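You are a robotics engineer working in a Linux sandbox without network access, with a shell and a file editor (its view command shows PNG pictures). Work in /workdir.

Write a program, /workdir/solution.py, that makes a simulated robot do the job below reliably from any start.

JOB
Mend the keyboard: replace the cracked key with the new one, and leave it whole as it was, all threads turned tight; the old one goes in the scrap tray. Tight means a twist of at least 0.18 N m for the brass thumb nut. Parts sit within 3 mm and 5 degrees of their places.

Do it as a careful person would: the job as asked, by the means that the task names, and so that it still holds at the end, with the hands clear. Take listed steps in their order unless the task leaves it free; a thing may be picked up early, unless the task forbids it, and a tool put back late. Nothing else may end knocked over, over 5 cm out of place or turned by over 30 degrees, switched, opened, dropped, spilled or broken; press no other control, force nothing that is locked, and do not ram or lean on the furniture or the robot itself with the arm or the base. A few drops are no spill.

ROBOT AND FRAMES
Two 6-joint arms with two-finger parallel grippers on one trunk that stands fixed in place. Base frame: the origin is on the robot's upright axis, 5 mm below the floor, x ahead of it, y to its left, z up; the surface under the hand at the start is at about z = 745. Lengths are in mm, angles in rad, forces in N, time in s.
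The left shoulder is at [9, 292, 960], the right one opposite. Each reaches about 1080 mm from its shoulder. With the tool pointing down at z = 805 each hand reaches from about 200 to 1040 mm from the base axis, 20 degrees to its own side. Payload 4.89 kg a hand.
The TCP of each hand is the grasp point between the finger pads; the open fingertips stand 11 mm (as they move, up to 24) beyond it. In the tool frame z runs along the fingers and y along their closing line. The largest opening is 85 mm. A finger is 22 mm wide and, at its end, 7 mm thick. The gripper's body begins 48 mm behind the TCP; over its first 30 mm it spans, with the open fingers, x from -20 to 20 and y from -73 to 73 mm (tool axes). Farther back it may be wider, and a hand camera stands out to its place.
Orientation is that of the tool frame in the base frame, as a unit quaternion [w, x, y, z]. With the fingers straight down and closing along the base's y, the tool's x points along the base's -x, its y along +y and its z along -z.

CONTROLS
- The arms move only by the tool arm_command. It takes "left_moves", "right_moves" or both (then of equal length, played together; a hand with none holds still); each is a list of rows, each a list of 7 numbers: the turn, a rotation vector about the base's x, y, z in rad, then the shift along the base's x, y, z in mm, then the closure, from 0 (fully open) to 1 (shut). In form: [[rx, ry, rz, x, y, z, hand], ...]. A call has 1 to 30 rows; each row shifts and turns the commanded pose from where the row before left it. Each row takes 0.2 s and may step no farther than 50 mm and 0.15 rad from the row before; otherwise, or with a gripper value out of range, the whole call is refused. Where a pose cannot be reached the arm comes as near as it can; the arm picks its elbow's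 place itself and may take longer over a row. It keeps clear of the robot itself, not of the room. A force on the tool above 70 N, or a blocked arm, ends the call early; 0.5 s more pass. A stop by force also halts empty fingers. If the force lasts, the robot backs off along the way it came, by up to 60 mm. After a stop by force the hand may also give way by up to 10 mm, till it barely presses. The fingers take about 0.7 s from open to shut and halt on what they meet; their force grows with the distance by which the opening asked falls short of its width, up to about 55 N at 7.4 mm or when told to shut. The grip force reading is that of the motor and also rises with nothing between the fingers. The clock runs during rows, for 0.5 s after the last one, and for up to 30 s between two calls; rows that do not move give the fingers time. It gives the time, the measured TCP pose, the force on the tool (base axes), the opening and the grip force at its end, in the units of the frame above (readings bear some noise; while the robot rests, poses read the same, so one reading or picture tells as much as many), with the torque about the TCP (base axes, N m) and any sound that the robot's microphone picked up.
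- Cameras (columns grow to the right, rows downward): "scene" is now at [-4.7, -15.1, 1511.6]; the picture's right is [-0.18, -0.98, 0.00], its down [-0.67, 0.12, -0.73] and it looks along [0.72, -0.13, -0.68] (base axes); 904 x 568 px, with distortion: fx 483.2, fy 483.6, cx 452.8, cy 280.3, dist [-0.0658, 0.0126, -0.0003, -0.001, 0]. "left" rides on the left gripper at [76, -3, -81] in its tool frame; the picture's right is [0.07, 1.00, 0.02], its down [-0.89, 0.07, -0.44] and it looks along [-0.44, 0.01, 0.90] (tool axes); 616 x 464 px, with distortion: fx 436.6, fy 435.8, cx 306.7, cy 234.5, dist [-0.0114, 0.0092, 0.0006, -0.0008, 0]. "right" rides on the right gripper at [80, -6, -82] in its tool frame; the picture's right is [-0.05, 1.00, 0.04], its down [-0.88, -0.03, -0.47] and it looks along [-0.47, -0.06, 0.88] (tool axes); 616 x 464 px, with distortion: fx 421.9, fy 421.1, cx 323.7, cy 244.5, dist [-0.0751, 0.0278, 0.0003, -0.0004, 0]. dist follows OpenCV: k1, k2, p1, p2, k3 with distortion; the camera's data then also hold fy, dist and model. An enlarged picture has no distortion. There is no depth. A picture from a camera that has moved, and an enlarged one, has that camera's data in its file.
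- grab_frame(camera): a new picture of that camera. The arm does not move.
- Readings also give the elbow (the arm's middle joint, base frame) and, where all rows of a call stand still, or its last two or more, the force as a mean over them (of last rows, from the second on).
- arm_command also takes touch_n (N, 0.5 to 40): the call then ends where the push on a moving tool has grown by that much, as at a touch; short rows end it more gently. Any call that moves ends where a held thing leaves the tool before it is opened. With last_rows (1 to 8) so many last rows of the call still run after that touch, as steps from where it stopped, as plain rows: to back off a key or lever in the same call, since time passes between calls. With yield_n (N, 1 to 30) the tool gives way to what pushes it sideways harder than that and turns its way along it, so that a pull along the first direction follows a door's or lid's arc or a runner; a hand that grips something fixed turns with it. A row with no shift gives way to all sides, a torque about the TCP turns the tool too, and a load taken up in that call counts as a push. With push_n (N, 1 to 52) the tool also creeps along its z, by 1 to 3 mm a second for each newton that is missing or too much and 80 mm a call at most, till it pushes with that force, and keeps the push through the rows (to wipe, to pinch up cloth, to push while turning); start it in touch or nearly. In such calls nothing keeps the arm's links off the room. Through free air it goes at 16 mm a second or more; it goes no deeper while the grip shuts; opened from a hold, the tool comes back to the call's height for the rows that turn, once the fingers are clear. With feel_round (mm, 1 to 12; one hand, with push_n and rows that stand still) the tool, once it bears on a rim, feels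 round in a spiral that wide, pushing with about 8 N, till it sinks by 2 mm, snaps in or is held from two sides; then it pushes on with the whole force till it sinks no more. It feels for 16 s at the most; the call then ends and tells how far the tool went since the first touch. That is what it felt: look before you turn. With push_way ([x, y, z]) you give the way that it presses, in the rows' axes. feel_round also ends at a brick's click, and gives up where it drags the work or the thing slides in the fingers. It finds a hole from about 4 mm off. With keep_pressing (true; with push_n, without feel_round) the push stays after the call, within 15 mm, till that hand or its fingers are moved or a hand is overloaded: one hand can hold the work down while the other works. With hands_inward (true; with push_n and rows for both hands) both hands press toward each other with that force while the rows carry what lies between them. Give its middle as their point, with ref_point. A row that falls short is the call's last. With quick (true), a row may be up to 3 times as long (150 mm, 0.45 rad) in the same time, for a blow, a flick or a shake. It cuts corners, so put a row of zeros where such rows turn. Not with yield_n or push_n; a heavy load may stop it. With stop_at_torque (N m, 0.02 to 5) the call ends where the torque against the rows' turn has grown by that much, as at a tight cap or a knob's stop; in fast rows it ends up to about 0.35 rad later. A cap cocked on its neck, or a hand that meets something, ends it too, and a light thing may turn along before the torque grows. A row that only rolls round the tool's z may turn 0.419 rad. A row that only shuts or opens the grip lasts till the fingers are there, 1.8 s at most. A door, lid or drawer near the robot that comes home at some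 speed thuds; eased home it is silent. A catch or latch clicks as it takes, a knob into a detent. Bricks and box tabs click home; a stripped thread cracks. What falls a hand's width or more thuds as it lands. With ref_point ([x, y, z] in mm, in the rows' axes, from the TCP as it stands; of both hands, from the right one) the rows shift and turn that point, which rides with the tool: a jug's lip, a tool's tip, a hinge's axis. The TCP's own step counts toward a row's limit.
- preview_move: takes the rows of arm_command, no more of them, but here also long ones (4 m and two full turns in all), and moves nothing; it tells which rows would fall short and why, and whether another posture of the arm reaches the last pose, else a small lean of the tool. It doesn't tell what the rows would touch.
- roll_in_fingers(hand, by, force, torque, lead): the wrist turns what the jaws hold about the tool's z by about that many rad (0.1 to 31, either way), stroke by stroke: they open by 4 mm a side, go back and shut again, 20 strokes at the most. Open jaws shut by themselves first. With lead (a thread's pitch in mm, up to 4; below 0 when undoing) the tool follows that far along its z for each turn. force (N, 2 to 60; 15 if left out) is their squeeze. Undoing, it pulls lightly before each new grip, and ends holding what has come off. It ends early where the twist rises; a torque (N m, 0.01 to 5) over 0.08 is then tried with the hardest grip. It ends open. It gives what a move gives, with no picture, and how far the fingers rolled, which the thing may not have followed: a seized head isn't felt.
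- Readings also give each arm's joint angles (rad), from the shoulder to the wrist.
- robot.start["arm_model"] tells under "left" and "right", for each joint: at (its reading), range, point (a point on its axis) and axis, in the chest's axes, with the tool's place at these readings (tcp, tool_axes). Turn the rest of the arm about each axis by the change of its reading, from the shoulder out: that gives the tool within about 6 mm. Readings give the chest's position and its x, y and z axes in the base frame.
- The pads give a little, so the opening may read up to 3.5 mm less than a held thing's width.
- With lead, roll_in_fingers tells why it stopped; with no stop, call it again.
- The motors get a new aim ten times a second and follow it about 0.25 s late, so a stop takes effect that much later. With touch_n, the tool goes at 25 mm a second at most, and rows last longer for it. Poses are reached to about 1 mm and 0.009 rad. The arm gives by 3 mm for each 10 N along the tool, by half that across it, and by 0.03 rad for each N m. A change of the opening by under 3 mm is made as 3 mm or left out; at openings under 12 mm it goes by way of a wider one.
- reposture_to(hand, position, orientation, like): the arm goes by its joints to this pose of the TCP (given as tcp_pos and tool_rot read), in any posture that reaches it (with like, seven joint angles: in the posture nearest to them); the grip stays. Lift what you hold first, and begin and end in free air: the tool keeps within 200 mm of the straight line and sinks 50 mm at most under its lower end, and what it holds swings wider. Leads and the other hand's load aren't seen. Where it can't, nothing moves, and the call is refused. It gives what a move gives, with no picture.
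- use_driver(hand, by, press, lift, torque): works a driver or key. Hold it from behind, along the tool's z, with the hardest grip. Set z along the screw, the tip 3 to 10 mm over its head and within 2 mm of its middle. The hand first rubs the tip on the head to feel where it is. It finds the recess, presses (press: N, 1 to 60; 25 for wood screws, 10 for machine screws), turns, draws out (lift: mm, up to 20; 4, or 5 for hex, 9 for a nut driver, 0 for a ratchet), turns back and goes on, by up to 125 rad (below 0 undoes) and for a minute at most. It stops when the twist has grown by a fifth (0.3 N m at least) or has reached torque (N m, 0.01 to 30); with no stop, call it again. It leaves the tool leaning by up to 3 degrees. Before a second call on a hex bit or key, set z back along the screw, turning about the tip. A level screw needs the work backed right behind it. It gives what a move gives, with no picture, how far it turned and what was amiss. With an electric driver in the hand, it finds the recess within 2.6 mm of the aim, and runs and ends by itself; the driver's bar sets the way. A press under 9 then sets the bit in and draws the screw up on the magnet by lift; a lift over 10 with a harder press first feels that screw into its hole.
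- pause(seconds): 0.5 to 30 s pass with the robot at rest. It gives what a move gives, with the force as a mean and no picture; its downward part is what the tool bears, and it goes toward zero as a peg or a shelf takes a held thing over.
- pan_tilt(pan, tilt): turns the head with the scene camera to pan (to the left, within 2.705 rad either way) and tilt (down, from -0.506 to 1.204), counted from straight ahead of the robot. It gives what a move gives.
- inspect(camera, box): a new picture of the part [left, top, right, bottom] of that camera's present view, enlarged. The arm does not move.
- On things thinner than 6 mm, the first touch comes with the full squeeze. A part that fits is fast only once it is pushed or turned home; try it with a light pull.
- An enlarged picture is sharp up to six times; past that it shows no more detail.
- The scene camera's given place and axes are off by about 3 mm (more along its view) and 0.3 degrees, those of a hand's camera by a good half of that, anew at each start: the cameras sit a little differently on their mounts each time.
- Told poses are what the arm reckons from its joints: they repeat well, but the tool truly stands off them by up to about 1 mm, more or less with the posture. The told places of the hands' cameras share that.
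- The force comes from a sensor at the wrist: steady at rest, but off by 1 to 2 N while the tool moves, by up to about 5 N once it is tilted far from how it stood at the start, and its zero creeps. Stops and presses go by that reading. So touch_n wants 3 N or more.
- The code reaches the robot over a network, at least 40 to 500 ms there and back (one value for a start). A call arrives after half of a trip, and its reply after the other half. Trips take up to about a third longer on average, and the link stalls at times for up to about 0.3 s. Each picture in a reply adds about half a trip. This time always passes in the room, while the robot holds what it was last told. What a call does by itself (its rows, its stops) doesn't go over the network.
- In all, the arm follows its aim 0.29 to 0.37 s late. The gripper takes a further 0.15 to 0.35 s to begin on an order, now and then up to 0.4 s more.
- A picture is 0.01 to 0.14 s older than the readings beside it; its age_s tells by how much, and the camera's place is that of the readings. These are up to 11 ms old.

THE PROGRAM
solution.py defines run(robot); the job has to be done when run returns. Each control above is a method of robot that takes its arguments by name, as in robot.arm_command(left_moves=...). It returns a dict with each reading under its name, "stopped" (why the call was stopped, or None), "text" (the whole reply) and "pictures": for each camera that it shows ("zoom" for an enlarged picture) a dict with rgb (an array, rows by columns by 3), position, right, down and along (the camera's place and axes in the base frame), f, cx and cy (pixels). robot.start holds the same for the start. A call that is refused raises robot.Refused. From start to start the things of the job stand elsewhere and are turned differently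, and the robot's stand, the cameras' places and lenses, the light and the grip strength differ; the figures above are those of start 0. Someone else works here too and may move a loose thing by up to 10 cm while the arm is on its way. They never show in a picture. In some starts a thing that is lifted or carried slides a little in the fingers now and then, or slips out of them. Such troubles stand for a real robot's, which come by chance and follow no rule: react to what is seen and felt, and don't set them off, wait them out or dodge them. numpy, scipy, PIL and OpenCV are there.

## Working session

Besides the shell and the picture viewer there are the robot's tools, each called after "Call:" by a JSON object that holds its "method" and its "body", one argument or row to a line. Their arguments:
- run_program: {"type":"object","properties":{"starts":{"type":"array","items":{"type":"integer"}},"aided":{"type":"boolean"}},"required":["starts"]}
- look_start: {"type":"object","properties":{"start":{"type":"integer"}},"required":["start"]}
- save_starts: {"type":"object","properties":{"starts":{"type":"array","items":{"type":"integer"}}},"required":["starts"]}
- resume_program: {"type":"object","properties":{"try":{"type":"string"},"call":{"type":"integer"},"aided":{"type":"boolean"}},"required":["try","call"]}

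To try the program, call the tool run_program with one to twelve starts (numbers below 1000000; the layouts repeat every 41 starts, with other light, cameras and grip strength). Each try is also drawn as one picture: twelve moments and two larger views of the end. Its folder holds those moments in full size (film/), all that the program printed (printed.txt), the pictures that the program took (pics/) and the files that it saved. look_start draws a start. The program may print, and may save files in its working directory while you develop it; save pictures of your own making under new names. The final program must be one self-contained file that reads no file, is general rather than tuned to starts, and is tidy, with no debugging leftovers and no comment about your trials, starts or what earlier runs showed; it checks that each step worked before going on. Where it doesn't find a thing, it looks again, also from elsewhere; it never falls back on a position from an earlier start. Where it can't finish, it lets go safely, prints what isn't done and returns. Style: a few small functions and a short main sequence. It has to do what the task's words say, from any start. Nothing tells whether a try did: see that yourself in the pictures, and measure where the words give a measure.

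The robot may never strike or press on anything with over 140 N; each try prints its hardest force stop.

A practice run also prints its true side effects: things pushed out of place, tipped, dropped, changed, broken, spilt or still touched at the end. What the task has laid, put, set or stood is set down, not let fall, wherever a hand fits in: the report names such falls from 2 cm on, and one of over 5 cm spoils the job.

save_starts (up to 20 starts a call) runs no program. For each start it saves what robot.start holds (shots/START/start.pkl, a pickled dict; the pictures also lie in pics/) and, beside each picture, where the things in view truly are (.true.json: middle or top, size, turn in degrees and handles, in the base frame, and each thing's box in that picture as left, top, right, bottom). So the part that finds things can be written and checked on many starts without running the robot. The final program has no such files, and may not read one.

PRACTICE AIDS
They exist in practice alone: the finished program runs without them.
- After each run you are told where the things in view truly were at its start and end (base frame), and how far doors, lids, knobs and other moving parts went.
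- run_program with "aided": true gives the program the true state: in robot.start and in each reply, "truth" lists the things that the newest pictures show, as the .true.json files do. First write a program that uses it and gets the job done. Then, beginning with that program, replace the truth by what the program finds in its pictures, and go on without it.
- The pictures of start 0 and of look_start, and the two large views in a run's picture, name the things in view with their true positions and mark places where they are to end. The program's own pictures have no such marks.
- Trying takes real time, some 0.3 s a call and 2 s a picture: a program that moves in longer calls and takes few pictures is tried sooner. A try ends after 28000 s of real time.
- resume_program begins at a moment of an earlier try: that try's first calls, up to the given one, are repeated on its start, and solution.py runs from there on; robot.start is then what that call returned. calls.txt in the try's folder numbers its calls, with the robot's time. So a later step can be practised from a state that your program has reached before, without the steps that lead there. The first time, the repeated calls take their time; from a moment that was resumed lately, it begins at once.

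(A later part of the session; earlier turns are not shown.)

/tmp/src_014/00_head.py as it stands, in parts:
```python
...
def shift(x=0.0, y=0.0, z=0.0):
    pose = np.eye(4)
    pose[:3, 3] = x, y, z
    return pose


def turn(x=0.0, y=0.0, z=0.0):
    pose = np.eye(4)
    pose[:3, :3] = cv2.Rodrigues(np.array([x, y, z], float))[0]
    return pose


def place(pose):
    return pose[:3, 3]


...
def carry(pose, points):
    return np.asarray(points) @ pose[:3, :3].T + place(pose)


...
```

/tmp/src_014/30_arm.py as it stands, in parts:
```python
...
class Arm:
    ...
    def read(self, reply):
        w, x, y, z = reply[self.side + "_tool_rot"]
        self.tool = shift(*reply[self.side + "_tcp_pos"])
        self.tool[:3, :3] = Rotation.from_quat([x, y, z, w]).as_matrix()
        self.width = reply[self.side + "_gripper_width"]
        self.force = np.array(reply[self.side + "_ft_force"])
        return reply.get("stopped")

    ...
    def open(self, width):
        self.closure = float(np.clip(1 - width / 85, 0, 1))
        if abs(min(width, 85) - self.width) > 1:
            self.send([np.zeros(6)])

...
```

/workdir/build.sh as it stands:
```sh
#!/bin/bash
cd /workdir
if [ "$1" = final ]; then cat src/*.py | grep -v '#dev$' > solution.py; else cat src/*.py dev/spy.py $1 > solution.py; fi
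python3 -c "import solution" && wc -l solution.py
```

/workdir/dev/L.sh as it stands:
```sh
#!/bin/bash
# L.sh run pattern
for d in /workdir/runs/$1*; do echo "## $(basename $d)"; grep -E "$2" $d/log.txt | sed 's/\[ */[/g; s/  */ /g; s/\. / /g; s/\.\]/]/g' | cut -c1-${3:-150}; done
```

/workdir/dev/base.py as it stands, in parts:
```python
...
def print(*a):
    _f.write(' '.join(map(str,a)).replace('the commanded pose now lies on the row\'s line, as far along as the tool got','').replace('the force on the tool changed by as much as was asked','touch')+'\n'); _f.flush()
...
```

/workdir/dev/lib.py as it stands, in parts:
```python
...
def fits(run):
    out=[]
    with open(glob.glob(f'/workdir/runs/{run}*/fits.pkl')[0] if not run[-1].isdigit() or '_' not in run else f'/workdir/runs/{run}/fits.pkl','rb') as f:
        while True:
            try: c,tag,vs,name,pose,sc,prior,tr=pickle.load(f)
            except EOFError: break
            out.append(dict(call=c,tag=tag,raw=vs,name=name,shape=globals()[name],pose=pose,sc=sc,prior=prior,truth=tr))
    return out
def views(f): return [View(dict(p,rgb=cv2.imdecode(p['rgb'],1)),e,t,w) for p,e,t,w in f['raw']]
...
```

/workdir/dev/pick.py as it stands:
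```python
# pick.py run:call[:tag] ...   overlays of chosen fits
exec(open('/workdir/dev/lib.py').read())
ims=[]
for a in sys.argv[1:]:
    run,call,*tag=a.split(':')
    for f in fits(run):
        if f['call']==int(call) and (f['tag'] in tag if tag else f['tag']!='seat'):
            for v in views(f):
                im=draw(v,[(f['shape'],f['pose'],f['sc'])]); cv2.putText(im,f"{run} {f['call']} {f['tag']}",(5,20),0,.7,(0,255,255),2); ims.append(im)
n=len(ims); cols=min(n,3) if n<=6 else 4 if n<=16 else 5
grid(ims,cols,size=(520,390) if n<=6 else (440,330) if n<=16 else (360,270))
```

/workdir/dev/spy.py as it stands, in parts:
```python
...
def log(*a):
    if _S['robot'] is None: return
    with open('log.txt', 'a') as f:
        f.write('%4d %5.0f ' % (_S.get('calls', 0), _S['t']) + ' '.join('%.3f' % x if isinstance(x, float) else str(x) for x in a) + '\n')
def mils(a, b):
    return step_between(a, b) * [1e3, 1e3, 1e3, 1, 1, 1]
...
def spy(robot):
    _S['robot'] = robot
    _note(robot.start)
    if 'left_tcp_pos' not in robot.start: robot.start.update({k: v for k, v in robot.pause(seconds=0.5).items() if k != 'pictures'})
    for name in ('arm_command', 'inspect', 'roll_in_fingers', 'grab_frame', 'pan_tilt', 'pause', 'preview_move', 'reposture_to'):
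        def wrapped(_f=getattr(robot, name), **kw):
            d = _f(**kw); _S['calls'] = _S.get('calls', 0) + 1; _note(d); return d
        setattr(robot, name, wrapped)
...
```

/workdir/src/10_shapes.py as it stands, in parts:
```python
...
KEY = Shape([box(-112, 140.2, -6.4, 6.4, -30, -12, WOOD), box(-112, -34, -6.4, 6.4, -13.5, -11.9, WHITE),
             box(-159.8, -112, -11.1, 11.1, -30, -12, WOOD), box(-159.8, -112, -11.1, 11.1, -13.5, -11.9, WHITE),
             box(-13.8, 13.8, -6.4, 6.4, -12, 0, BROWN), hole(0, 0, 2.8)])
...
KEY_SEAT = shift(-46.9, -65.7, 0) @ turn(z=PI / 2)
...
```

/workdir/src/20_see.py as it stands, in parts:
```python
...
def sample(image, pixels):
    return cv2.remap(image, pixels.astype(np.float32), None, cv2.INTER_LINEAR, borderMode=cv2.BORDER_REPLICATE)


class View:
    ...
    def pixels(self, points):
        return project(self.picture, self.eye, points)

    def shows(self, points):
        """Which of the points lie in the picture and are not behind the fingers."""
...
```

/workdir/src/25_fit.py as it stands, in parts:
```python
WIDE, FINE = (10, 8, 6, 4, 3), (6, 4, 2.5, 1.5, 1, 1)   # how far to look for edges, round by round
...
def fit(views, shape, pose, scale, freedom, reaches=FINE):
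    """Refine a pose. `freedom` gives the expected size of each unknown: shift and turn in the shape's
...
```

Call:
{"method": "run_program", "body": {
  "starts": [0,1,2,3,4,7,9,16],
  "aided": true
}}

```text
start 0: the program ran to its end; ended at 1294 s after 248 calls; force stops 0; side effects: none; picture: runs/019_start0/film.png
truly, at the start (base frame, mm): c piano key middle [821.0, -355.0, 792.0], turned 81.0 degrees; c sharp piano key middle [796.0, -341.0, 792.0], turned 81.0 degrees; new key middle [811.0, -120.0, 760.0], turned 84.0 degrees; d sharp piano key middle [801.0, -312.0, 792.0], turned 81.0 degrees; e piano key middle [828.0, -307.0, 792.0], turned 81.0 degrees; f piano key middle [832.0, -283.0, 792.0], turned 81.0 degrees; f sharp piano key middle [807.0, -270.0, 792.0], turned 81.0 degrees; g piano key middle [836.0, -259.0, 792.0], turned 81.0 degrees; g sharp piano key middle [811.0, -242.0, 792.0], turned 81.0 degrees; a piano key middle [840.0, -234.0, 792.0], turned 81.0 degrees; a sharp piano key middle [816.0, -215.0, 792.0], turned 81.0 degrees; b piano key middle [843.0, -210.0, 792.0], turned 81.0 degrees; key stop rail middle [754.0, -271.0, 807.0], turned 81.0 degrees; name board middle [851.0, -286.0, 824.0], turned 81.0 degrees; brass thumb nut middle [739.0, -373.0, 821.0], turned 81.0 degrees; brass thumb nut middle [770.0, -168.0, 821.0], turned 81.0 degrees
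truly, at the end (base frame, mm): c piano key middle [821.0, -355.0, 792.0], turned 81.0 degrees; c sharp piano key middle [796.0, -341.0, 792.0], turned 81.0 degrees; new key middle [824.0, -331.0, 792.0], turned 81.0 degrees; d sharp piano key middle [801.0, -312.0, 792.0], turned 81.0 degrees; e piano key middle [828.0, -307.0, 792.0], turned 81.0 degrees; f piano key middle [832.0, -283.0, 792.0], turned 81.0 degrees; f sharp piano key middle [807.0, -270.0, 792.0], turned 81.0 degrees; g piano key middle [836.0, -259.0, 792.0], turned 81.0 degrees; g sharp piano key middle [811.0, -242.0, 792.0], turned 81.0 degrees; a piano key middle [840.0, -234.0, 792.0], turned 81.0 degrees; a sharp piano key middle [816.0, -215.0, 792.0], turned 81.0 degrees; b piano key middle [843.0, -210.0, 792.0], turned 81.0 degrees; key stop rail middle [755.0, -271.0, 807.0], turned 81.0 degrees; name board middle [852.0, -284.0, 824.0], turned 81.0 degrees; brass thumb nut middle [739.0, -373.0, 821.0], turned 84.0 degrees; brass thumb nut middle [770.0, -168.0, 821.0], turned 74.0 degrees
Done.

start 1: the program ran to its end; ended at 1304 s after 272 calls; force stops 0; side effects: none; picture: runs/019_start1/film.png
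truly, at the start (base frame, mm): c piano key middle [857.0, -274.0, 790.0], turned 102.0 degrees; c sharp piano key middle [831.0, -270.0, 790.0], turned 102.0 degrees; new key middle [891.0, -24.0, 771.0], turned -89.0 degrees; d sharp piano key middle [825.0, -243.0, 790.0], turned 102.0 degrees; e piano key middle [848.0, -229.0, 790.0], turned 102.0 degrees; f piano key middle [843.0, -207.0, 790.0], turned 102.0 degrees; f sharp piano key middle [817.0, -204.0, 790.0], turned 102.0 degrees; g piano key middle [838.0, -185.0, 790.0], turned 102.0 degrees; g sharp piano key middle [811.0, -179.0, 790.0], turned 102.0 degrees; a piano key middle [834.0, -162.0, 790.0], turned 102.0 degrees; a sharp piano key middle [806.0, -153.0, 790.0], turned 102.0 degrees; b piano key middle [829.0, -140.0, 790.0], turned 102.0 degrees; key stop rail middle [771.0, -222.0, 804.0], turned 102.0 degrees; name board middle [860.0, -203.0, 820.0], turned 102.0 degrees; brass thumb nut middle [791.0, -317.0, 817.0], turned 102.0 degrees; brass thumb nut middle [751.0, -127.0, 817.0], turned 102.0 degrees
truly, at the end (base frame, mm): c piano key middle [857.0, -274.0, 790.0], turned 102.0 degrees; c sharp piano key middle [831.0, -270.0, 790.0], turned 102.0 degrees; new key middle [852.0, -252.0, 790.0], turned 102.0 degrees; d sharp piano key middle [825.0, -243.0, 790.0], turned 102.0 degrees; e piano key middle [848.0, -229.0, 790.0], turned 102.0 degrees; f piano key middle [843.0, -207.0, 790.0], turned 102.0 degrees; f sharp piano key middle [817.0, -204.0, 790.0], turned 102.0 degrees; g piano key middle [838.0, -185.0, 790.0], turned 102.0 degrees; g sharp piano key middle [811.0, -179.0, 790.0], turned 102.0 degrees; a piano key middle [834.0, -162.0, 790.0], turned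 102.0 degrees; a sharp piano key middle [806.0, -153.0, 790.0], turned 102.0 degrees; b piano key middle [829.0, -140.0, 790.0], turned 102.0 degrees; key stop rail middle [772.0, -222.0, 804.0], turned 102.0 degrees; name board middle [860.0, -203.0, 820.0], turned 102.0 degrees; brass thumb nut middle [791.0, -317.0, 817.0], turned 23.0 degrees; brass thumb nut middle [751.0, -127.0, 817.0], turned 8.0 degrees
Done.

start 2: the program ran to its end; ended at 2029 s after 515 calls; force stops 0; side effects: none; picture: runs/019_start2/film.png
truly, at the start (base frame, mm): c piano key middle [488.0, 159.0, 792.0], turned -79.0 degrees; c sharp piano key middle [517.0, 154.0, 792.0], turned -79.0 degrees; new key middle [540.0, -94.0, 759.0], turned 103.0 degrees; d sharp piano key middle [522.0, 124.0, 792.0], turned -79.0 degrees; e piano key middle [497.0, 109.0, 792.0], turned -79.0 degrees; f piano key middle [502.0, 85.0, 792.0], turned -79.0 degrees; f sharp piano key middle [530.0, 81.0, 792.0], turned -79.0 degrees; g piano key middle [506.0, 60.0, 792.0], turned -79.0 degrees; g sharp piano key middle [536.0, 52.0, 792.0], turned -79.0 degrees; a piano key middle [511.0, 35.0, 792.0], turned -79.0 degrees; a sharp piano key middle [541.0, 24.0, 792.0], turned -79.0 degrees; b piano key middle [515.0, 10.0, 792.0], turned -79.0 degrees; key stop rail middle [581.0, 99.0, 808.0], turned -79.0 degrees; name board middle [482.0, 81.0, 825.0], turned -79.0 degrees; brass thumb nut middle [562.0, 205.0, 822.0], turned -79.0 degrees; brass thumb nut middle [601.0, -6.0, 822.0], turned -79.0 degrees
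truly, at the end (base frame, mm): c piano key middle [488.0, 159.0, 792.0], turned -79.0 degrees; c sharp piano key middle [517.0, 154.0, 792.0], turned -79.0 degrees; new key middle [572.0, -249.0, 764.0], turned 102.0 degrees; d sharp piano key middle [522.0, 124.0, 792.0], turned -79.0 degrees; e piano key middle [497.0, 109.0, 792.0], turned -79.0 degrees; f piano key middle [502.0, 85.0, 792.0], turned -79.0 degrees; f sharp piano key middle [530.0, 81.0, 792.0], turned -79.0 degrees; g piano key middle [506.0, 60.0, 792.0], turned -79.0 degrees; g sharp piano key middle [536.0, 52.0, 792.0], turned -79.0 degrees; a piano key middle [511.0, 35.0, 792.0], turned -79.0 degrees; a sharp piano key middle [541.0, 24.0, 792.0], turned -79.0 degrees; b piano key middle [515.0, 10.0, 792.0], turned -79.0 degrees; key stop rail middle [581.0, 98.0, 808.0], turned -79.0 degrees; name board middle [482.0, 81.0, 825.0], turned -79.0 degrees; brass thumb nut middle [562.0, 205.0, 822.0], turned 128.0 degrees; brass thumb nut middle [601.0, -6.0, 822.0], turned -151.0 degrees
Done.

start 3: the program ran to its end; ended at 1321 s after 243 calls; force stops 0; side effects: none; picture: runs/019_start3/film.png
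truly, at the start (base frame, mm): c piano key middle [795.0, -196.0, 790.0], turned 97.0 degrees; c sharp piano key middle [767.0, -189.0, 790.0], turned 97.0 degrees; new key middle [720.0, 69.0, 766.0], turned 109.0 degrees; d sharp piano key middle [763.0, -159.0, 790.0], turned 97.0 degrees; e piano key middle [790.0, -145.0, 790.0], turned 97.0 degrees; f piano key middle [787.0, -120.0, 790.0], turned 97.0 degrees; f sharp piano key middle [758.0, -114.0, 790.0], turned 97.0 degrees; g piano key middle [784.0, -95.0, 790.0], turned 97.0 degrees; g sharp piano key middle [755.0, -86.0, 790.0], turned 97.0 degrees; a piano key middle [781.0, -70.0, 790.0], turned 97.0 degrees; a sharp piano key middle [751.0, -57.0, 790.0], turned 97.0 degrees; b piano key middle [778.0, -45.0, 790.0], turned 97.0 degrees; key stop rail middle [705.0, -129.0, 806.0], turned 97.0 degrees; name board middle [806.0, -118.0, 824.0], turned 97.0 degrees; brass thumb nut middle [718.0, -237.0, 820.0], turned 97.0 degrees; brass thumb nut middle [693.0, -22.0, 820.0], turned 97.0 degrees
truly, at the end (base frame, mm): c piano key middle [795.0, -196.0, 790.0], turned 97.0 degrees; c sharp piano key middle [767.0, -189.0, 790.0], turned 97.0 degrees; new key middle [793.0, -171.0, 790.0], turned 96.0 degrees; d sharp piano key middle [763.0, -159.0, 790.0], turned 97.0 degrees; e piano key middle [790.0, -145.0, 790.0], turned 97.0 degrees; f piano key middle [787.0, -120.0, 790.0], turned 97.0 degrees; f sharp piano key middle [758.0, -114.0, 790.0], turned 97.0 degrees; g piano key middle [784.0, -95.0, 790.0], turned 97.0 degrees; g sharp piano key middle [755.0, -86.0, 790.0], turned 97.0 degrees; a piano key middle [781.0, -70.0, 790.0], turned 97.0 degrees; a sharp piano key middle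 [751.0, -57.0, 790.0], turned 97.0 degrees; b piano key middle [778.0, -45.0, 790.0], turned 97.0 degrees; key stop rail middle [706.0, -130.0, 806.0], turned 97.0 degrees; name board middle [806.0, -118.0, 824.0], turned 97.0 degrees; brass thumb nut middle [718.0, -237.0, 820.0], turned 42.0 degrees; brass thumb nut middle [693.0, -22.0, 820.0], turned 40.0 degrees
Done.

start 4: the program ran to its end; ended at 1287 s after 288 calls; force stops 0; side effects: none; picture: runs/019_start4/film.png
truly, at the start (base frame, mm): c piano key middle [860.0, -209.0, 783.0], turned 102.0 degrees; c sharp piano key middle [833.0, -205.0, 784.0], turned 102.0 degrees; new key middle [850.0, 80.0, 765.0], turned 90.0 degrees; d sharp piano key middle [827.0, -177.0, 784.0], turned 102.0 degrees; e piano key middle [851.0, -163.0, 783.0], turned 102.0 degrees; f piano key middle [846.0, -140.0, 783.0], turned 102.0 degrees; f sharp piano key middle [819.0, -137.0, 784.0], turned 102.0 degrees; g piano key middle [841.0, -117.0, 783.0], turned 102.0 degrees; g sharp piano key middle [813.0, -110.0, 784.0], turned 102.0 degrees; a piano key middle [836.0, -93.0, 783.0], turned 102.0 degrees; a sharp piano key middle [808.0, -84.0, 784.0], turned 102.0 degrees; b piano key middle [831.0, -70.0, 783.0], turned 102.0 degrees; key stop rail middle [771.0, -155.0, 799.0], turned 102.0 degrees; name board middle [864.0, -136.0, 815.0], turned 102.0 degrees; brass thumb nut middle [792.0, -254.0, 812.0], turned 102.0 degrees; brass thumb nut middle [751.0, -57.0, 812.0], turned 102.0 degrees
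truly, at the end (base frame, mm): c piano key middle [860.0, -209.0, 783.0], turned 102.0 degrees; c sharp piano key middle [833.0, -205.0, 784.0], turned 102.0 degrees; new key middle [856.0, -186.0, 783.0], turned 102.0 degrees; d sharp piano key middle [827.0, -177.0, 784.0], turned 102.0 degrees; e piano key middle [851.0, -163.0, 783.0], turned 101.0 degrees; f piano key middle [846.0, -140.0, 783.0], turned 102.0 degrees; f sharp piano key middle [819.0, -137.0, 784.0], turned 102.0 degrees; g piano key middle [841.0, -117.0, 783.0], turned 102.0 degrees; g sharp piano key middle [813.0, -110.0, 784.0], turned 102.0 degrees; a piano key middle [836.0, -93.0, 783.0], turned 102.0 degrees; a sharp piano key middle [808.0, -84.0, 784.0], turned 102.0 degrees; b piano key middle [831.0, -70.0, 783.0], turned 102.0 degrees; key stop rail middle [772.0, -154.0, 799.0], turned 102.0 degrees; name board middle [864.0, -136.0, 815.0], turned 102.0 degrees; brass thumb nut middle [792.0, -254.0, 812.0], turned -135.0 degrees; brass thumb nut middle [751.0, -57.0, 812.0], turned 57.0 degrees
Done.

start 7: the program ran to its end; ended at 1177 s after 270 calls; force stops 0; side effects: none; picture: runs/019_start7/film.png
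truly, at the start (base frame, mm): c piano key middle [739.0, -126.0, 779.0], turned -125.0 degrees; c sharp piano key middle [754.0, -148.0, 780.0], turned -125.0 degrees; new key middle [651.0, -374.0, 759.0], turned -136.0 degrees; d sharp piano key middle [738.0, -170.0, 780.0], turned -125.0 degrees; e piano key middle [713.0, -163.0, 779.0], turned -125.0 degrees; f piano key middle [700.0, -182.0, 779.0], turned -125.0 degrees; f sharp piano key middle [716.0, -203.0, 780.0], turned -125.0 degrees; g piano key middle [688.0, -200.0, 779.0], turned -125.0 degrees; g sharp piano key middle [702.0, -224.0, 780.0], turned -125.0 degrees; a piano key middle [675.0, -219.0, 779.0], turned -125.0 degrees; a sharp piano key middle [687.0, -245.0, 780.0], turned -125.0 degrees; b piano key middle [662.0, -238.0, 779.0], turned -125.0 degrees; key stop rail middle [760.0, -223.0, 794.0], turned -125.0 degrees; name board middle [686.0, -172.0, 810.0], turned -125.0 degrees; brass thumb nut middle [814.0, -144.0, 806.0], turned -125.0 degrees; brass thumb nut middle [706.0, -302.0, 806.0], turned -125.0 degrees
truly, at the end (base frame, mm): c piano key middle [738.0, -127.0, 779.0], turned -124.0 degrees; c sharp piano key middle [754.0, -148.0, 780.0], turned -125.0 degrees; new key middle [726.0, -145.0, 779.0], turned -124.0 degrees; d sharp piano key middle [738.0, -170.0, 780.0], turned -125.0 degrees; e piano key middle [713.0, -163.0, 779.0], turned -124.0 degrees; f piano key middle [700.0, -182.0, 779.0], turned -125.0 degrees; f sharp piano key middle [716.0, -203.0, 780.0], turned -125.0 degrees; g piano key middle [688.0, -200.0, 779.0], turned -125.0 degrees; g sharp piano key middle [702.0, -224.0, 780.0], turned -125.0 degrees; a piano key middle [675.0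, -219.0, 779.0], turned -125.0 degrees; a sharp piano key middle [687.0, -245.0, 780.0], turned -125.0 degrees; b piano key middle [662.0, -238.0, 779.0], turned -125.0 degrees; key stop rail middle [759.0, -223.0, 794.0], turned -125.0 degrees; name board middle [685.0, -173.0, 810.0], turned -125.0 degrees; brass thumb nut middle [814.0, -144.0, 806.0], turned -96.0 degrees; brass thumb nut middle [706.0, -302.0, 806.0], turned 144.0 degrees
Done.

start 9: the program ran to its end; ended at 1546 s after 290 calls; force stops 0; side effects: none; picture: runs/019_start9/film.png
truly, at the start (base frame, mm): c piano key middle [787.0, -243.0, 788.0], turned 80.0 degrees; c sharp piano key middle [762.0, -228.0, 789.0], turned 80.0 degrees; new key middle [693.0, 49.0, 769.0], turned -101.0 degrees; d sharp piano key middle [767.0, -198.0, 789.0], turned 80.0 degrees; e piano key middle [796.0, -193.0, 788.0], turned 80.0 degrees; f piano key middle [800.0, -168.0, 788.0], turned 80.0 degrees; f sharp piano key middle [775.0, -154.0, 789.0], turned 80.0 degrees; g piano key middle [805.0, -143.0, 788.0], turned 80.0 degrees; g sharp piano key middle [780.0, -126.0, 789.0], turned 80.0 degrees; a piano key middle [809.0, -118.0, 788.0], turned 80.0 degrees; a sharp piano key middle [784.0, -97.0, 789.0], turned 80.0 degrees; b piano key middle [813.0, -93.0, 788.0], turned 80.0 degrees; key stop rail middle [720.0, -154.0, 805.0], turned 80.0 degrees; name board middle [820.0, -171.0, 822.0], turned 80.0 degrees; brass thumb nut middle [701.0, -261.0, 819.0], turned 80.0 degrees; brass thumb nut middle [738.0, -47.0, 819.0], turned 80.0 degrees
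truly, at the end (base frame, mm): c piano key middle [787.0, -243.0, 788.0], turned 80.0 degrees; c sharp piano key middle [762.0, -228.0, 789.0], turned 80.0 degrees; new key middle [791.0, -218.0, 788.0], turned 80.0 degrees; d sharp piano key middle [767.0, -198.0, 789.0], turned 80.0 degrees; e piano key middle [796.0, -193.0, 788.0], turned 80.0 degrees; f piano key middle [800.0, -168.0, 788.0], turned 80.0 degrees; f sharp piano key middle [775.0, -154.0, 789.0], turned 80.0 degrees; g piano key middle [805.0, -143.0, 788.0], turned 80.0 degrees; g sharp piano key middle [780.0, -126.0, 789.0], turned 80.0 degrees; a piano key middle [809.0, -118.0, 788.0], turned 80.0 degrees; a sharp piano key middle [784.0, -97.0, 789.0], turned 80.0 degrees; b piano key middle [813.0, -93.0, 788.0], turned 80.0 degrees; key stop rail middle [720.0, -153.0, 805.0], turned 80.0 degrees; name board middle [820.0, -172.0, 822.0], turned 80.0 degrees; brass thumb nut middle [701.0, -261.0, 819.0], turned 54.0 degrees; brass thumb nut middle [738.0, -47.0, 819.0], turned -84.0 degrees
Done.

start 16: the program ran to its end; ended at 1406 s after 291 calls; force stops 0; side effects: none; picture: runs/019_start16/film.png
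truly, at the start (base frame, mm): c piano key middle [858.0, -226.0, 785.0], turned 81.0 degrees; c sharp piano key middle [832.0, -212.0, 785.0], turned 81.0 degrees; new key middle [894.0, 2.0, 755.0], turned -100.0 degrees; d sharp piano key middle [837.0, -182.0, 785.0], turned 81.0 degrees; e piano key middle [865.0, -177.0, 785.0], turned 81.0 degrees; f piano key middle [869.0, -152.0, 785.0], turned 81.0 degrees; f sharp piano key middle [843.0, -139.0, 785.0], turned 81.0 degrees; g piano key middle [873.0, -127.0, 785.0], turned 81.0 degrees; g sharp piano key middle [847.0, -111.0, 785.0], turned 81.0 degrees; a piano key middle [876.0, -103.0, 785.0], turned 81.0 degrees; a sharp piano key middle [852.0, -83.0, 785.0], turned 81.0 degrees; b piano key middle [880.0, -78.0, 785.0], turned 81.0 degrees; key stop rail middle [789.0, -140.0, 801.0], turned 81.0 degrees; name board middle [888.0, -155.0, 818.0], turned 81.0 degrees; brass thumb nut middle [774.0, -245.0, 814.0], turned 81.0 degrees; brass thumb nut middle [805.0, -35.0, 814.0], turned 81.0 degrees
truly, at the end (base frame, mm): c piano key middle [858.0, -226.0, 785.0], turned 81.0 degrees; c sharp piano key middle [832.0, -212.0, 785.0], turned 81.0 degrees; new key middle [862.0, -201.0, 785.0], turned 81.0 degrees; d sharp piano key middle [837.0, -182.0, 785.0], turned 81.0 degrees; e piano key middle [865.0, -177.0, 785.0], turned 81.0 degrees; f piano key middle [869.0, -152.0, 785.0], turned 81.0 degrees; f sharp piano key middle [843.0, -139.0, 785.0], turned 81.0 degrees; g piano key middle [873.0, -127.0, 785.0], turned 81.0 degrees; g sharp piano key middle [847.0, -111.0, 785.0], turned 81.0 degrees; a piano key middle [876.0, -103.0, 785.0], turned 81.0 degrees; a sharp piano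 key middle [852.0, -83.0, 785.0], turned 81.0 degrees; b piano key middle [880.0, -78.0, 785.0], turned 81.0 degrees; key stop rail middle [790.0, -140.0, 801.0], turned 81.0 degrees; name board middle [888.0, -156.0, 818.0], turned 81.0 degrees; brass thumb nut middle [774.0, -245.0, 814.0], turned -52.0 degrees; brass thumb nut middle [805.0, -35.0, 814.0], turned 117.0 degrees
Done.
```

```bash
cd /workdir; dev/L.sh 019_start2 'bring|TROUBLE|STOP|SOUND|spotted|mounted' 125 | sed -n '5,60p' | grep -v 'it sank'; for s in 0 1 3 4 7 9 16; do echo "## $s"; grep -E 'TROUBLE|SOUND' runs/019_start$s/log.txt | cut -c1-100; done
```

```text
 63 397 == bring thumb nut left lean [0 -0 0] to [-225.4 -127.7 -49.2]
 71 423 !! TROUBLE the thumb nut is stuck
 73 426 == bring thumb nut left lean [0 -0 0] to [-225.4 -127.7 -49.2]
 81 453 !! TROUBLE the thumb nut is stuck
 83 457 == bring thumb nut left lean [0 -0 0] to [-225.4 -127.7 -49.2]
 94 488 !! TROUBLE the thumb nut is stuck
 96 491 == bring thumb nut left lean [0 -0 0] to [-225.4 -127.7 -49.2]
 104 518 !! TROUBLE the thumb nut is stuck
 106 522 == bring thumb nut left lean [0 -0 0] to [-225.4 -127.7 -49.2]
 114 550 !! TROUBLE the thumb nut is stuck
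 116 553 == bring thumb nut left lean [0 -0 0] to [-225.4 -127.7 -49.2]
 130 594 == bring thumb nut left lean [0 -0 0] to [-193.2 -67.6 -49.2]
 146 840 == bring stop rail left lean [-0 -0 0] to [-378.4 -7.5 -51.3]
 163 876 spotted scrap tray 1 [349.2 -76.6 -36.6] -1.540 0.593 no truth
 163 876 spotted scrap tray 1 [-306.5 10.2 -34.4] 3.139 0.310 no truth
 169 889 spotted scrap tray 3 [350.1 -73.5 -36.8] -1.540 0.704 no truth
 169 889 == bring cracked key right lean [-0 0 0] to [341.6 -62.9 -28.5]
 177 907 STOP stopped in row 10 (right hand): the held thing left the tool; the commanded pose is now the measured one
 177 907 !! TROUBLE the cracked key slipped out of the fingers
 187 930 spotted cracked key 3 [14.1 -96 21.3] -1.516 0.303 no truth
 191 940 spotted cracked key 1 [181.5 -89.4 -26.6] -1.528 0.742 no truth
 191 940 spotted cracked key 1 [-439.2 -47.8 -28.2] -3.128 0.341 no truth
 198 956 spotted cracked key 3 [183.5 -85.1 -33.1] -1.527 0.623 no truth
 198 956 == bring cracked key right lean [-0 0 0] to [342.3 -84.4 -28.3]
 222 1000 spotted new key 1 [303.1 -80.6 -28.4] -1.477 0.196 ERR [-6.6 -38.7 -0.3] tilt 0
 222 1000 spotted new key 1 [-439.4 -47.2 -28.9] -3.128 0.337 ERR [769.6 -36.2 -0.8] tilt 0
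 228 1013 spotted new key 3 [-418.6 -66.4 -28.6] -2.992 0.201 ERR [738.9 -123.8 8.7] tilt 0
 236 1033 spotted new key 3 [308.2 -117.8 -30.2] -1.454 0.153 ERR [29.4 -39.5 -4.6] tilt 0
 242 1049 spotted new key 3 [302.4 -87.4 -29.9] 1.653 0.250 ERR [-21.7 38.2 2.2] tilt 0
 249 1066 spotted new key 3 [390.3 -63.4 -25.1] -1.495 0.206 ERR [-16.4 50.8 -0.2] tilt 0
 255 1083 spotted new key 3 [389 -84.5 -26.1] 1.571 0.220 ERR [-21.6 -48.5 0.1] tilt 0
 262 1100 spotted new key 3 [-50.2 -70.1 -23.6] -1.407 0.268 ERR [-76.6 -385.2 -45.9] tilt 0
 269 1117 spotted new key 3 [-51.1 -70.2 -28.2] 1.571 0.308 ERR [-7.9 391.4 15.3] tilt 0
 275 1132 spotted new key 3 [-195.6 -69.5 -31.4] 0.080 0.219 ERR [-545.4 46.4 -16.5] tilt 0
 281 1148 spotted new key 3 [-147 -84.7 -33.7] -0.271 0.196 ERR [-477.9 -141.7 -7.4] tilt 0
 287 1164 spotted new key 3 [-329.9 -20.2 -27.4] -0.083 0.242 ERR [-680.9 4.4 46.8] tilt 0
 293 1180 spotted new key 3 [-322.5 -82.6 -30.3] -0.205 0.196 ERR [-657.9 -144.9 -43.4] tilt 0
 293 1180 !! TROUBLE the new key was not found
 297 1187 spotted new key 1 [303.8 -116.1 -29.2] -1.483 0.214 ERR [29 -41 -1.2] tilt 0
 297 1187 spotted new key 1 [-439.3 -47.2 -28.8] -3.128 0.335 ERR [769.6 -36.1 -0.7] tilt 0
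 303 1200 spotted new key 3 [-329.4 -19.1 -32.3] -0.070 0.253 ERR [-682.1 13.4 23.8] tilt 0
 310 1218 spotted new key 3 [307.8 -109.8 -26.6] -1.449 0.156 ERR [21.6 -37.8 1.4] tilt 0
 316 1234 spotted new key 3 [307.1 -100.3 -34.1] -1.442 0.157 ERR [11.3 -37.5 -4.9] tilt 0
 322 1250 spotted new key 3 [302.2 -87 -30.3] 1.654 0.255 ERR [-21.4 38.5 1.4] tilt 0
 329 1268 spotted new key 3 [390.6 -63.9 -25.9] -1.495 0.200 ERR [-16 50.6 0 ] tilt 0
 335 1284 spotted new key 3 [388.6 -84.4 -26.4] 1.568 0.242 ERR [-21.8 -48.5 -1.9] tilt 0
 342 1302 spotted new key 3 [-50.5 -69.3 -25.8] -1.411 0.255 ERR [-76.2 -385.2 -49.1] tilt 0
 349 1318 spotted new key 3 [-51.1 -69.7 -27 ] 1.571 0.373 ERR [-8.2 391.4 15.1] tilt 0
 349 1318 == bring new key left lean [-0 0.1 0 ] to [-50.3 -70.5 0 ]
 355 1331 !! TROUBLE the fingers met something over the new key
 363 1348 spotted new key 3 [-51 -72 0.6] 1.748 0.310 ERR [59.1 388.4 -3.3] tilt 0
 367 1359 spotted new key 1 [303.8 -116 -29 ] -1.484 0.206 ERR [29 -41 -1] tilt 0
 367 1359 spotted new key 1 [-439.3 -47.7 -28.2] -3.128 0.333 ERR [769.5 -36.1 -0.1] tilt 0
 373 1372 spotted new key 3 [-330.4 -22.5 -25.9] -0.090 0.238 ERR [-680.5 1.4 55.5] tilt 0
 380 1390 spotted new key 3 [403.5 -163.9 -30.5] -1.444 0.136 ERR [86.5 46 12.2] tilt 0
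 386 1406 spotted new key 3 [308.3 -119.8 -28.2] -1.460 0.152 ERR [31.9 -40.1 -5.5] tilt 0
## 0
## 1
## 3
## 4
 231  1028 !! TROUBLE the fingers missed the thumb nut
## 7
  62   316 !! TROUBLE the thumb nut slipped out of the fingers
## 9
  80   726 !! TROUBLE the thumb nut is stuck
 218  1032 !! TROUBLE the fingers missed the thumb nut
## 16
 194   862 !! TROUBLE the stop rail slipped out of the fingers
```

```bash
cd /workdir && cat > dev/R.sh <<'E'
#!/bin/bash
# R.sh run from to [pattern]
awk -v a=$2 -v b=$3 '$1>=a && $1<=b' /workdir/runs/$1/log.txt | grep -E "${4:-.}" | sed 's/\[ */[/g; s/  */ /g; s/\. / /g; s/\.\]/]/g' | cut -c1-${5:-140}; echo
E
chmod +x dev/R.sh; dev/R.sh 019_start2 55 125 'roll|STOP|lower'; dev/R.sh 019_start2 169 178; dev/R.sh 019_start9 70 92 'roll|STOP|lower'; python3 dev/pick.py 019_start2:187
```

```text
 55 132 lower -0.400 [0.3 -0.1 0 ] 37.200
 56 201 roll None [562.0, 206.0, 844.2] 39.300 {'fingers rolled': -14.835}
 57 267 roll None [562.3, 205.7, 846.0] 39.300 {'fingers rolled': -12.566}
 58 332 roll None [561.8, 205.7, 848.3] 39.300 {'fingers rolled': -12.566}
 59 390 roll the twist at the wrist rose to the torque asked for [561.4, 206.0, 849.4] 39.700 {'fingers rolled': -7.889}
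 68 404 lower 0.900 [0.3 -0.1 0.1] 37.600
 69 420 roll the twist at the wrist rose to the torque asked for [562.0, 206.0, 848.2] 40.300 {'fingers rolled': -0.611}
 78 435 lower 0.000 [0.2 -0.1 0.1] 37.200
 79 450 roll the twist at the wrist rose to the torque asked for [561.7, 205.8, 847.9] 40.300 {'fingers rolled': -0.593}
 91 469 lower 0.800 [0.6 -0.3 0.2] 37.200
 92 485 roll the twist at the wrist rose to the torque asked for [561.5, 205.9, 848.9] 40.300 {'fingers rolled': -0.593}
 101 500 lower -0.500 [0.5 -0.4 0.2] 37.600
 102 516 roll the twist at the wrist rose to the torque asked for [561.4, 205.5, 847.7] 40.300 {'fingers rolled': -0.611}
 111 530 lower 0.800 [0.9 -0.1 0.2] 37.600
 112 547 roll the twist at the wrist rose to the torque asked for [561.7, 205.5, 849.0] 40.300 {'fingers rolled': -0.559}
 121 562 lower 0.400 [0.2 -0.6 0.1] 38.400
 122 577 roll the twist at the wrist rose to the torque asked for [561.7, 205.7, 848.7] 40.300 {'fingers rolled': -0.611}

 169 889 spotted scrap tray 3 [350.1 -73.5 -36.8] -1.540 0.704 no truth
 169 889 == bring cracked key right lean [-0 0 0] to [341.6 -62.9 -28.5]
 170 894 travel right [516.4 139 884.5] lift 0 miss [3.6 4.4 -3.5 -0.1 0.3 -0.4] None
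 173 896 look 0.80 0.48 [0 0 -1.7 -0.3 -0.8 -0.6] [0.4 -0.7 0 ]
 173 896 confirm cracked key 0.550 moved [0 0 -2.1 -0.4 -0.7 -0.5] no truth
 175 903 lower 0.300 [0 0 0.9] 18.500
 176 904 grip cracked key 14.100 13.739
 177 907 STOP stopped in row 10 (right hand): the held thing left the tool; the commanded pose is now the measured one
 177 907 !! TROUBLE the cracked key slipped out of the fingers

 73 434 lower 0.700 [-0.7 0 1.2] 38.100
 74 506 roll None [738.0, -47.8, 841.3] 38.900 {'fingers rolled': -15.708}
 75 571 roll None [737.7, -48.0, 844.2] 38.900 {'fingers rolled': -12.566}
 76 637 roll None [738.1, -47.5, 846.7] 38.900 {'fingers rolled': -12.566}
 77 708 roll None [738.2, -47.4, 848.1] 39.600 {'fingers rolled': -7.295}
 78 722 roll the twist at the wrist rose to the torque asked for [738.2, -47.7, 848.3] 40.300 {'fingers rolled': -0.192}
 88 740 lower 0.300 [0 0.5 0.7] 38.500
 89 754 roll the twist at the wrist rose to the torque asked for [738.1, -47.7, 843.2] 39.200 {'fingers rolled': -0.087}
```

View /tmp/a.png

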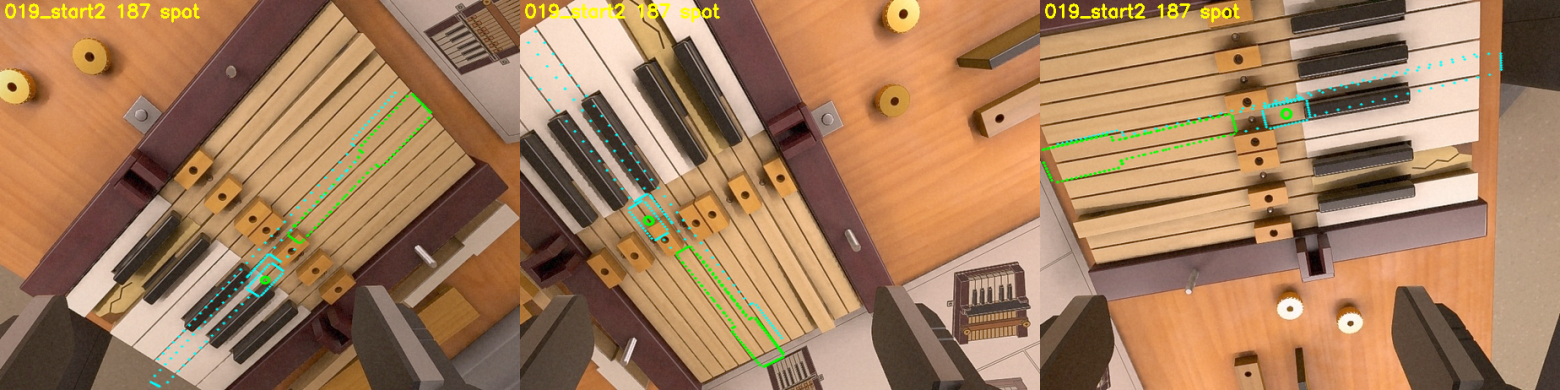

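```bash
cd /workdir && cp -r src /tmp/src_019 && cat > /tmp/e.py <<'E'

def run(robot):
    spy(robot)
    s='left'
    def show(t,r): log(t,*[r[s+k] for k in('_tcp_pos','_ft_force','_moment','_gripper_width')],str(r['stopped'])[:50])
    def go(t,rows,c=1,**k):
        r=robot.arm_command(left_moves=[list(x)+[c] for x in rows]+[[0]*6+[c]]*2,**k); show(t,r); return r[s+'_ft_force'][2]
    def pic(n):
        cv2.imwrite(f'n{n}.png',robot.inspect(camera=s,box=[200,240,420,405])['pictures']['zoom']['rgb'][...,::-1])
    pic(0)
    go('shut',[[0]*6])
    for i in range(5):
        f=go('up',[[0,0,0,0,0,1.2]])
        if f<-12: break
    pic(1)
    if f<-4: f=go('wait',[[0]*6]*10)
    if f<-4: f=go('turn on',[[0,0,-0.05,0,0,0]]*3,stop_at_torque=0.3)
    if f<-4: f=go('turn off',[[0,0,0.05,0,0,0]]*8,stop_at_torque=0.3)
    if f<-4: f=go('turn on',[[0,0,-0.1,0,0,0]]*8,stop_at_torque=0.3)
    if f<-4: f=go('turn off',[[0,0,0.1,0,0,0]]*15,stop_at_torque=0.3)
    pic(2)
    go('lift',[[0,0,0,0,0,2]]*10,touch_n=10)
E
./build.sh /tmp/e.py
```

```text
1004 solution.py
```

Call:
{"method": "resume_program", "body": {
  "try": "019_start2",
  "call": 59
}}

```text
start 2: the program ran to its end; ended at 402 s after 10 calls; force stops 0; side effects: wk nut0 is still touched; picture: runs/020_start2/film.png
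truly, at the start (base frame, mm): c piano key middle [488.0, 159.0, 792.0], turned -79.0 degrees; c sharp piano key middle [517.0, 154.0, 792.0], turned -79.0 degrees; new key middle [540.0, -94.0, 759.0], turned 103.0 degrees; d sharp piano key middle [522.0, 124.0, 792.0], turned -79.0 degrees; e piano key middle [497.0, 109.0, 792.0], turned -79.0 degrees; f piano key middle [502.0, 85.0, 792.0], turned -79.0 degrees; f sharp piano key middle [530.0, 81.0, 792.0], turned -79.0 degrees; g piano key middle [506.0, 60.0, 792.0], turned -79.0 degrees; g sharp piano key middle [536.0, 52.0, 792.0], turned -79.0 degrees; a piano key middle [511.0, 35.0, 792.0], turned -79.0 degrees; a sharp piano key middle [541.0, 24.0, 792.0], turned -79.0 degrees; b piano key middle [515.0, 10.0, 792.0], turned -79.0 degrees; key stop rail middle [581.0, 99.0, 808.0], turned -79.0 degrees; name board middle [482.0, 81.0, 825.0], turned -79.0 degrees; brass thumb nut middle [562.0, 205.0, 822.0], turned -79.0 degrees; brass thumb nut middle [601.0, -6.0, 822.0], turned -79.0 degrees
truly, at the end (base frame, mm): c piano key middle [488.0, 159.0, 792.0], turned -79.0 degrees; c sharp piano key middle [517.0, 154.0, 792.0], turned -79.0 degrees; new key middle [540.0, -94.0, 759.0], turned 103.0 degrees; d sharp piano key middle [522.0, 124.0, 792.0], turned -79.0 degrees; e piano key middle [497.0, 109.0, 792.0], turned -79.0 degrees; f piano key middle [502.0, 85.0, 792.0], turned -79.0 degrees; f sharp piano key middle [530.0, 81.0, 792.0], turned -79.0 degrees; g piano key middle [506.0, 60.0, 792.0], turned -79.0 degrees; g sharp piano key middle [536.0, 52.0, 792.0], turned -79.0 degrees; a piano key middle [511.0, 35.0, 792.0], turned -79.0 degrees; a sharp piano key middle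 [541.0, 24.0, 792.0], turned -79.0 degrees; b piano key middle [515.0, 10.0, 792.0], turned -79.0 degrees; key stop rail middle [581.0, 99.0, 808.0], turned -79.0 degrees; name board middle [446.0, 453.0, 768.0], turned -79.0 degrees; brass thumb nut middle [562.0, 205.0, 855.0], turned 48.0 degrees; brass thumb nut middle [601.0, -6.0, 822.0], turned -79.0 degrees
```

```bash
cd /workdir && cat runs/020*/log.txt; sed -n 59,64p runs/019_start2/calls.txt
```

```text
   2   392 shut [561.4, 205.8, 849.4] [0.4, 0.1, 0.0] [0.01, 0.05, 0.02] 26.500 None
   3   393 up [561.4, 205.8, 849.4] [0.6, -0.1, -3.4] [0.0, 0.07, 0.01] 26.500 None
   4   395 up [561.4, 205.7, 851.7] [0.5, -0.2, -0.5] [0.02, 0.06, 0.0] 26.500 None
   5   396 up [561.5, 205.9, 852.9] [0.5, 0.1, -0.8] [-0.02, 0.05, 0.0] 26.500 None
   6   397 up [561.5, 205.9, 853.7] [0.1, -0.2, -0.6] [0.02, 0.0, 0.0] 26.500 None
   7   399 up [561.6, 205.9, 855.3] [0.2, -0.2, -1.0] [0.03, 0.01, 0.0] 26.500 None
  10   402 lift [561.4, 205.8, 875.5] [0.9, 0.0, -0.9] [0.0, 0.13, -0.01] 26.500 None
59 390.1 s roll_in_fingers
60 391.8 s arm_command
61 393.1 s arm_command
62 394.8 s arm_command
63 396.6 s arm_command
64 398.6 s arm_command
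```

```bash
cd /workdir && export OMP_NUM_THREADS=1 && cat > /tmp/t.py <<'E'
exec(open('/workdir/dev/lib.py').read())
def ivory(vs,pose,sc):
    out=[]
    for span in (-155,-40),(20,135):
        pts=carry(pose,sc*np.linspace([span[0],0,-12],[span[1],0,-12],20))
        c=np.vstack([sample(v.image,v.pixels(pts)[None])[0][v.shows(pts)] for v in vs])
        out.append(np.median(c[:,2]-c[:,0]))
    return out[0]-out[1]
for s in 0,1,2,3,4,7,9,16:
    F=fits(f'019_start{s}'); r=[]
    for f in F:
        if f['name']=='KEY' and len(f['raw'])>1:
            vs=views(f); q=fit(vs,KEY,f['pose'],f['sc'],[.1],(1,))[2]
            t=[t for t in f['truth'] if 'new' in t['name']]; new=bool(t) and norm(carry(f['pose'],[-10,0,-15])-t[0]['centre'])<15
            if q>.36: r.append('%s%.2f'%('N' if new else 'o',ivory(vs,f['pose'],f['sc'])))
    print(s,*r)
    if s==2:
        f=[f for f in F if f['call']==187][0]; vs=views(f); kb=[g for g in F if g['tag']=='cal'][0]['pose']; sc=f['sc']
        seat=kb@shift(*(sc-1)*place(KEY_SEAT))@KEY_SEAT
        for z,p in product((0,10,20),(0,-.08,.08)):
            pose,_,q=fit(vs,KEY,seat@shift(z=z)@turn(y=p),sc,[5,5,7,.1,.1,.05],WIDE+FINE[2:]); print('  ',z,p,mils(np.eye(4),inv(seat)@pose),'%.2f'%q)
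E
python3 /tmp/t.py; dev/R.sh 019_start7 58 85 'STOP|spotted|confirm|bring|lower'; dev/R.sh 019_start16 190 215 'STOP|spotted|confirm|bring|lower'; grep -h '== bring stop' runs/019_start16/log.txt; dev/R.sh 019_start4 229 245 'STOP|spotted|confirm|bring|lower'
```

```text
0 o-0.07 o-0.06 N0.37 N0.37 N0.43 N0.36
1 o-0.04 o-0.06 N0.38 N0.36 N0.36 N0.36 N0.37 N0.38
2 o-0.02 N0.40 N0.36 N0.41 o-0.02 o0.07 o-0.05 o-0.08 o-0.06
   0 0 [-19.47 -61.03   0.32  -1.56   0.65   0.01] 0.55
   0 -0.08 [-19.29 -60.96   0.32  -1.55   0.65   0.01] 0.54
   0 0.08 [-19.54 -61.03   0.32  -1.55   0.65   0.01] 0.55
   10 0 [-19.81 -61.12   0.32  -1.56   0.66   0.03] 0.55
   10 -0.08 [-19.42 -61.13   0.34  -1.56   0.65   0.03] 0.54
   10 0.08 [-90.71  96.89  -9.48  -1.35   0.57  -0.14] 0.38
   20 0 [65.73 39.68 -4.58 -1.7  -0.99 14.89] 0.23
   20 -0.08 [-43.77 -39.25  18.8   -0.93  -0.06   6.48] 0.36
   20 0.08 [189.54  20.07   4.73  -2.12  -5.81  14.84] 0.26
3 o-0.11 o-0.09 N0.32 N0.28 N0.27 N0.28
4 o-0.08 o0.04 o0.06 o-0.10 N0.37 N0.31 N0.27 N0.27
7 o0.11 o-0.05 N0.36 N0.40 o0.41 o0.38 o0.36 o0.44 o0.42
9 o-0.01 o-0.05 o-0.03 o-0.02 N0.73 N0.62 N0.29 N0.39
16 o-0.09 o-0.02 o0.03 o-0.08 N0.40 N0.41 N0.32 N0.36 N0.41 N0.40
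 62 316 STOP stopped in row 5 (right hand): the held thing left the tool; the commanded pose is now the measured one
 72 339 spotted thumb nut 3 [-188 0.9 -44.8] -1.932 0.607 ERR [32.9 -86.6 -63.4] tilt 0
 72 339 == bring thumb nut right lean [0 -0 0] to [-172.8 -168 -44 ]
 76 346 confirm thumb nut 0.750 moved [0 0 -0 0.4 0.5 0.6] ERR [0.2 -0.3 1 ] tilt 0
 79 354 lower 0.000 [-0.4 -0.2 0.8] 35.600

 192 857 lower 0.800 [0.1 0.7 0.8] 37.100
 194 862 STOP stopped in row 7 (right hand): the held thing left the tool; the commanded pose is now the measured one
 203 883 spotted stop rail 3 [-427.9 -35.9 -51.9] -0.019 0.639 ERR [1.1 -0.3 -0.6] tilt 0
 203 883 == bring stop rail right lean [0 -0 0] to [0 0 6.4]
 207 888 confirm stop rail 0.720 moved [0 0 3.9 -0.3 -0.2 1.6] ERR [0.8 -0.6 1 ] tilt 0
 209 897 lower 0.600 [-0.3 0.9 0.5] 37.100
 214 908 confirm stop rail 0.800 moved [0.5 9 -0.7 -0.8 -0.3 -0.2] ERR [0 -0.9 0.5] tilt 1

  83   606 == bring stop rail right lean [ 0. -0.  0.] to [-428.1  -37.2  -50.8]
 184   839 == bring stop rail right lean [ 0. -0.  0.] to [0.  0.  6.4]
 203   883 == bring stop rail right lean [ 0. -0.  0.] to [0.  0.  6.4]
 229 1019 confirm thumb nut 0.680 moved [0 -0 0 -0 0.1 0.2] ERR [-0.7 0.1 -0.6] tilt 0
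 230 1026 lower -0.500 [-0.2 -0.2 0.2] 36.400
 240 1049 spotted thumb nut 3 [-231.1 9.1 -45.8] -0.212 0.656 ERR [-0.1 -0.1 1.3] tilt 0
 240 1049 == bring thumb nut right lean [0 -0 0] to [100.1 0 20.1]
 244 1058 confirm thumb nut 0.640 moved [0 0 0 -0.3 0.4 -0.6] ERR [-0.3 0.3 0.7] tilt 0
```

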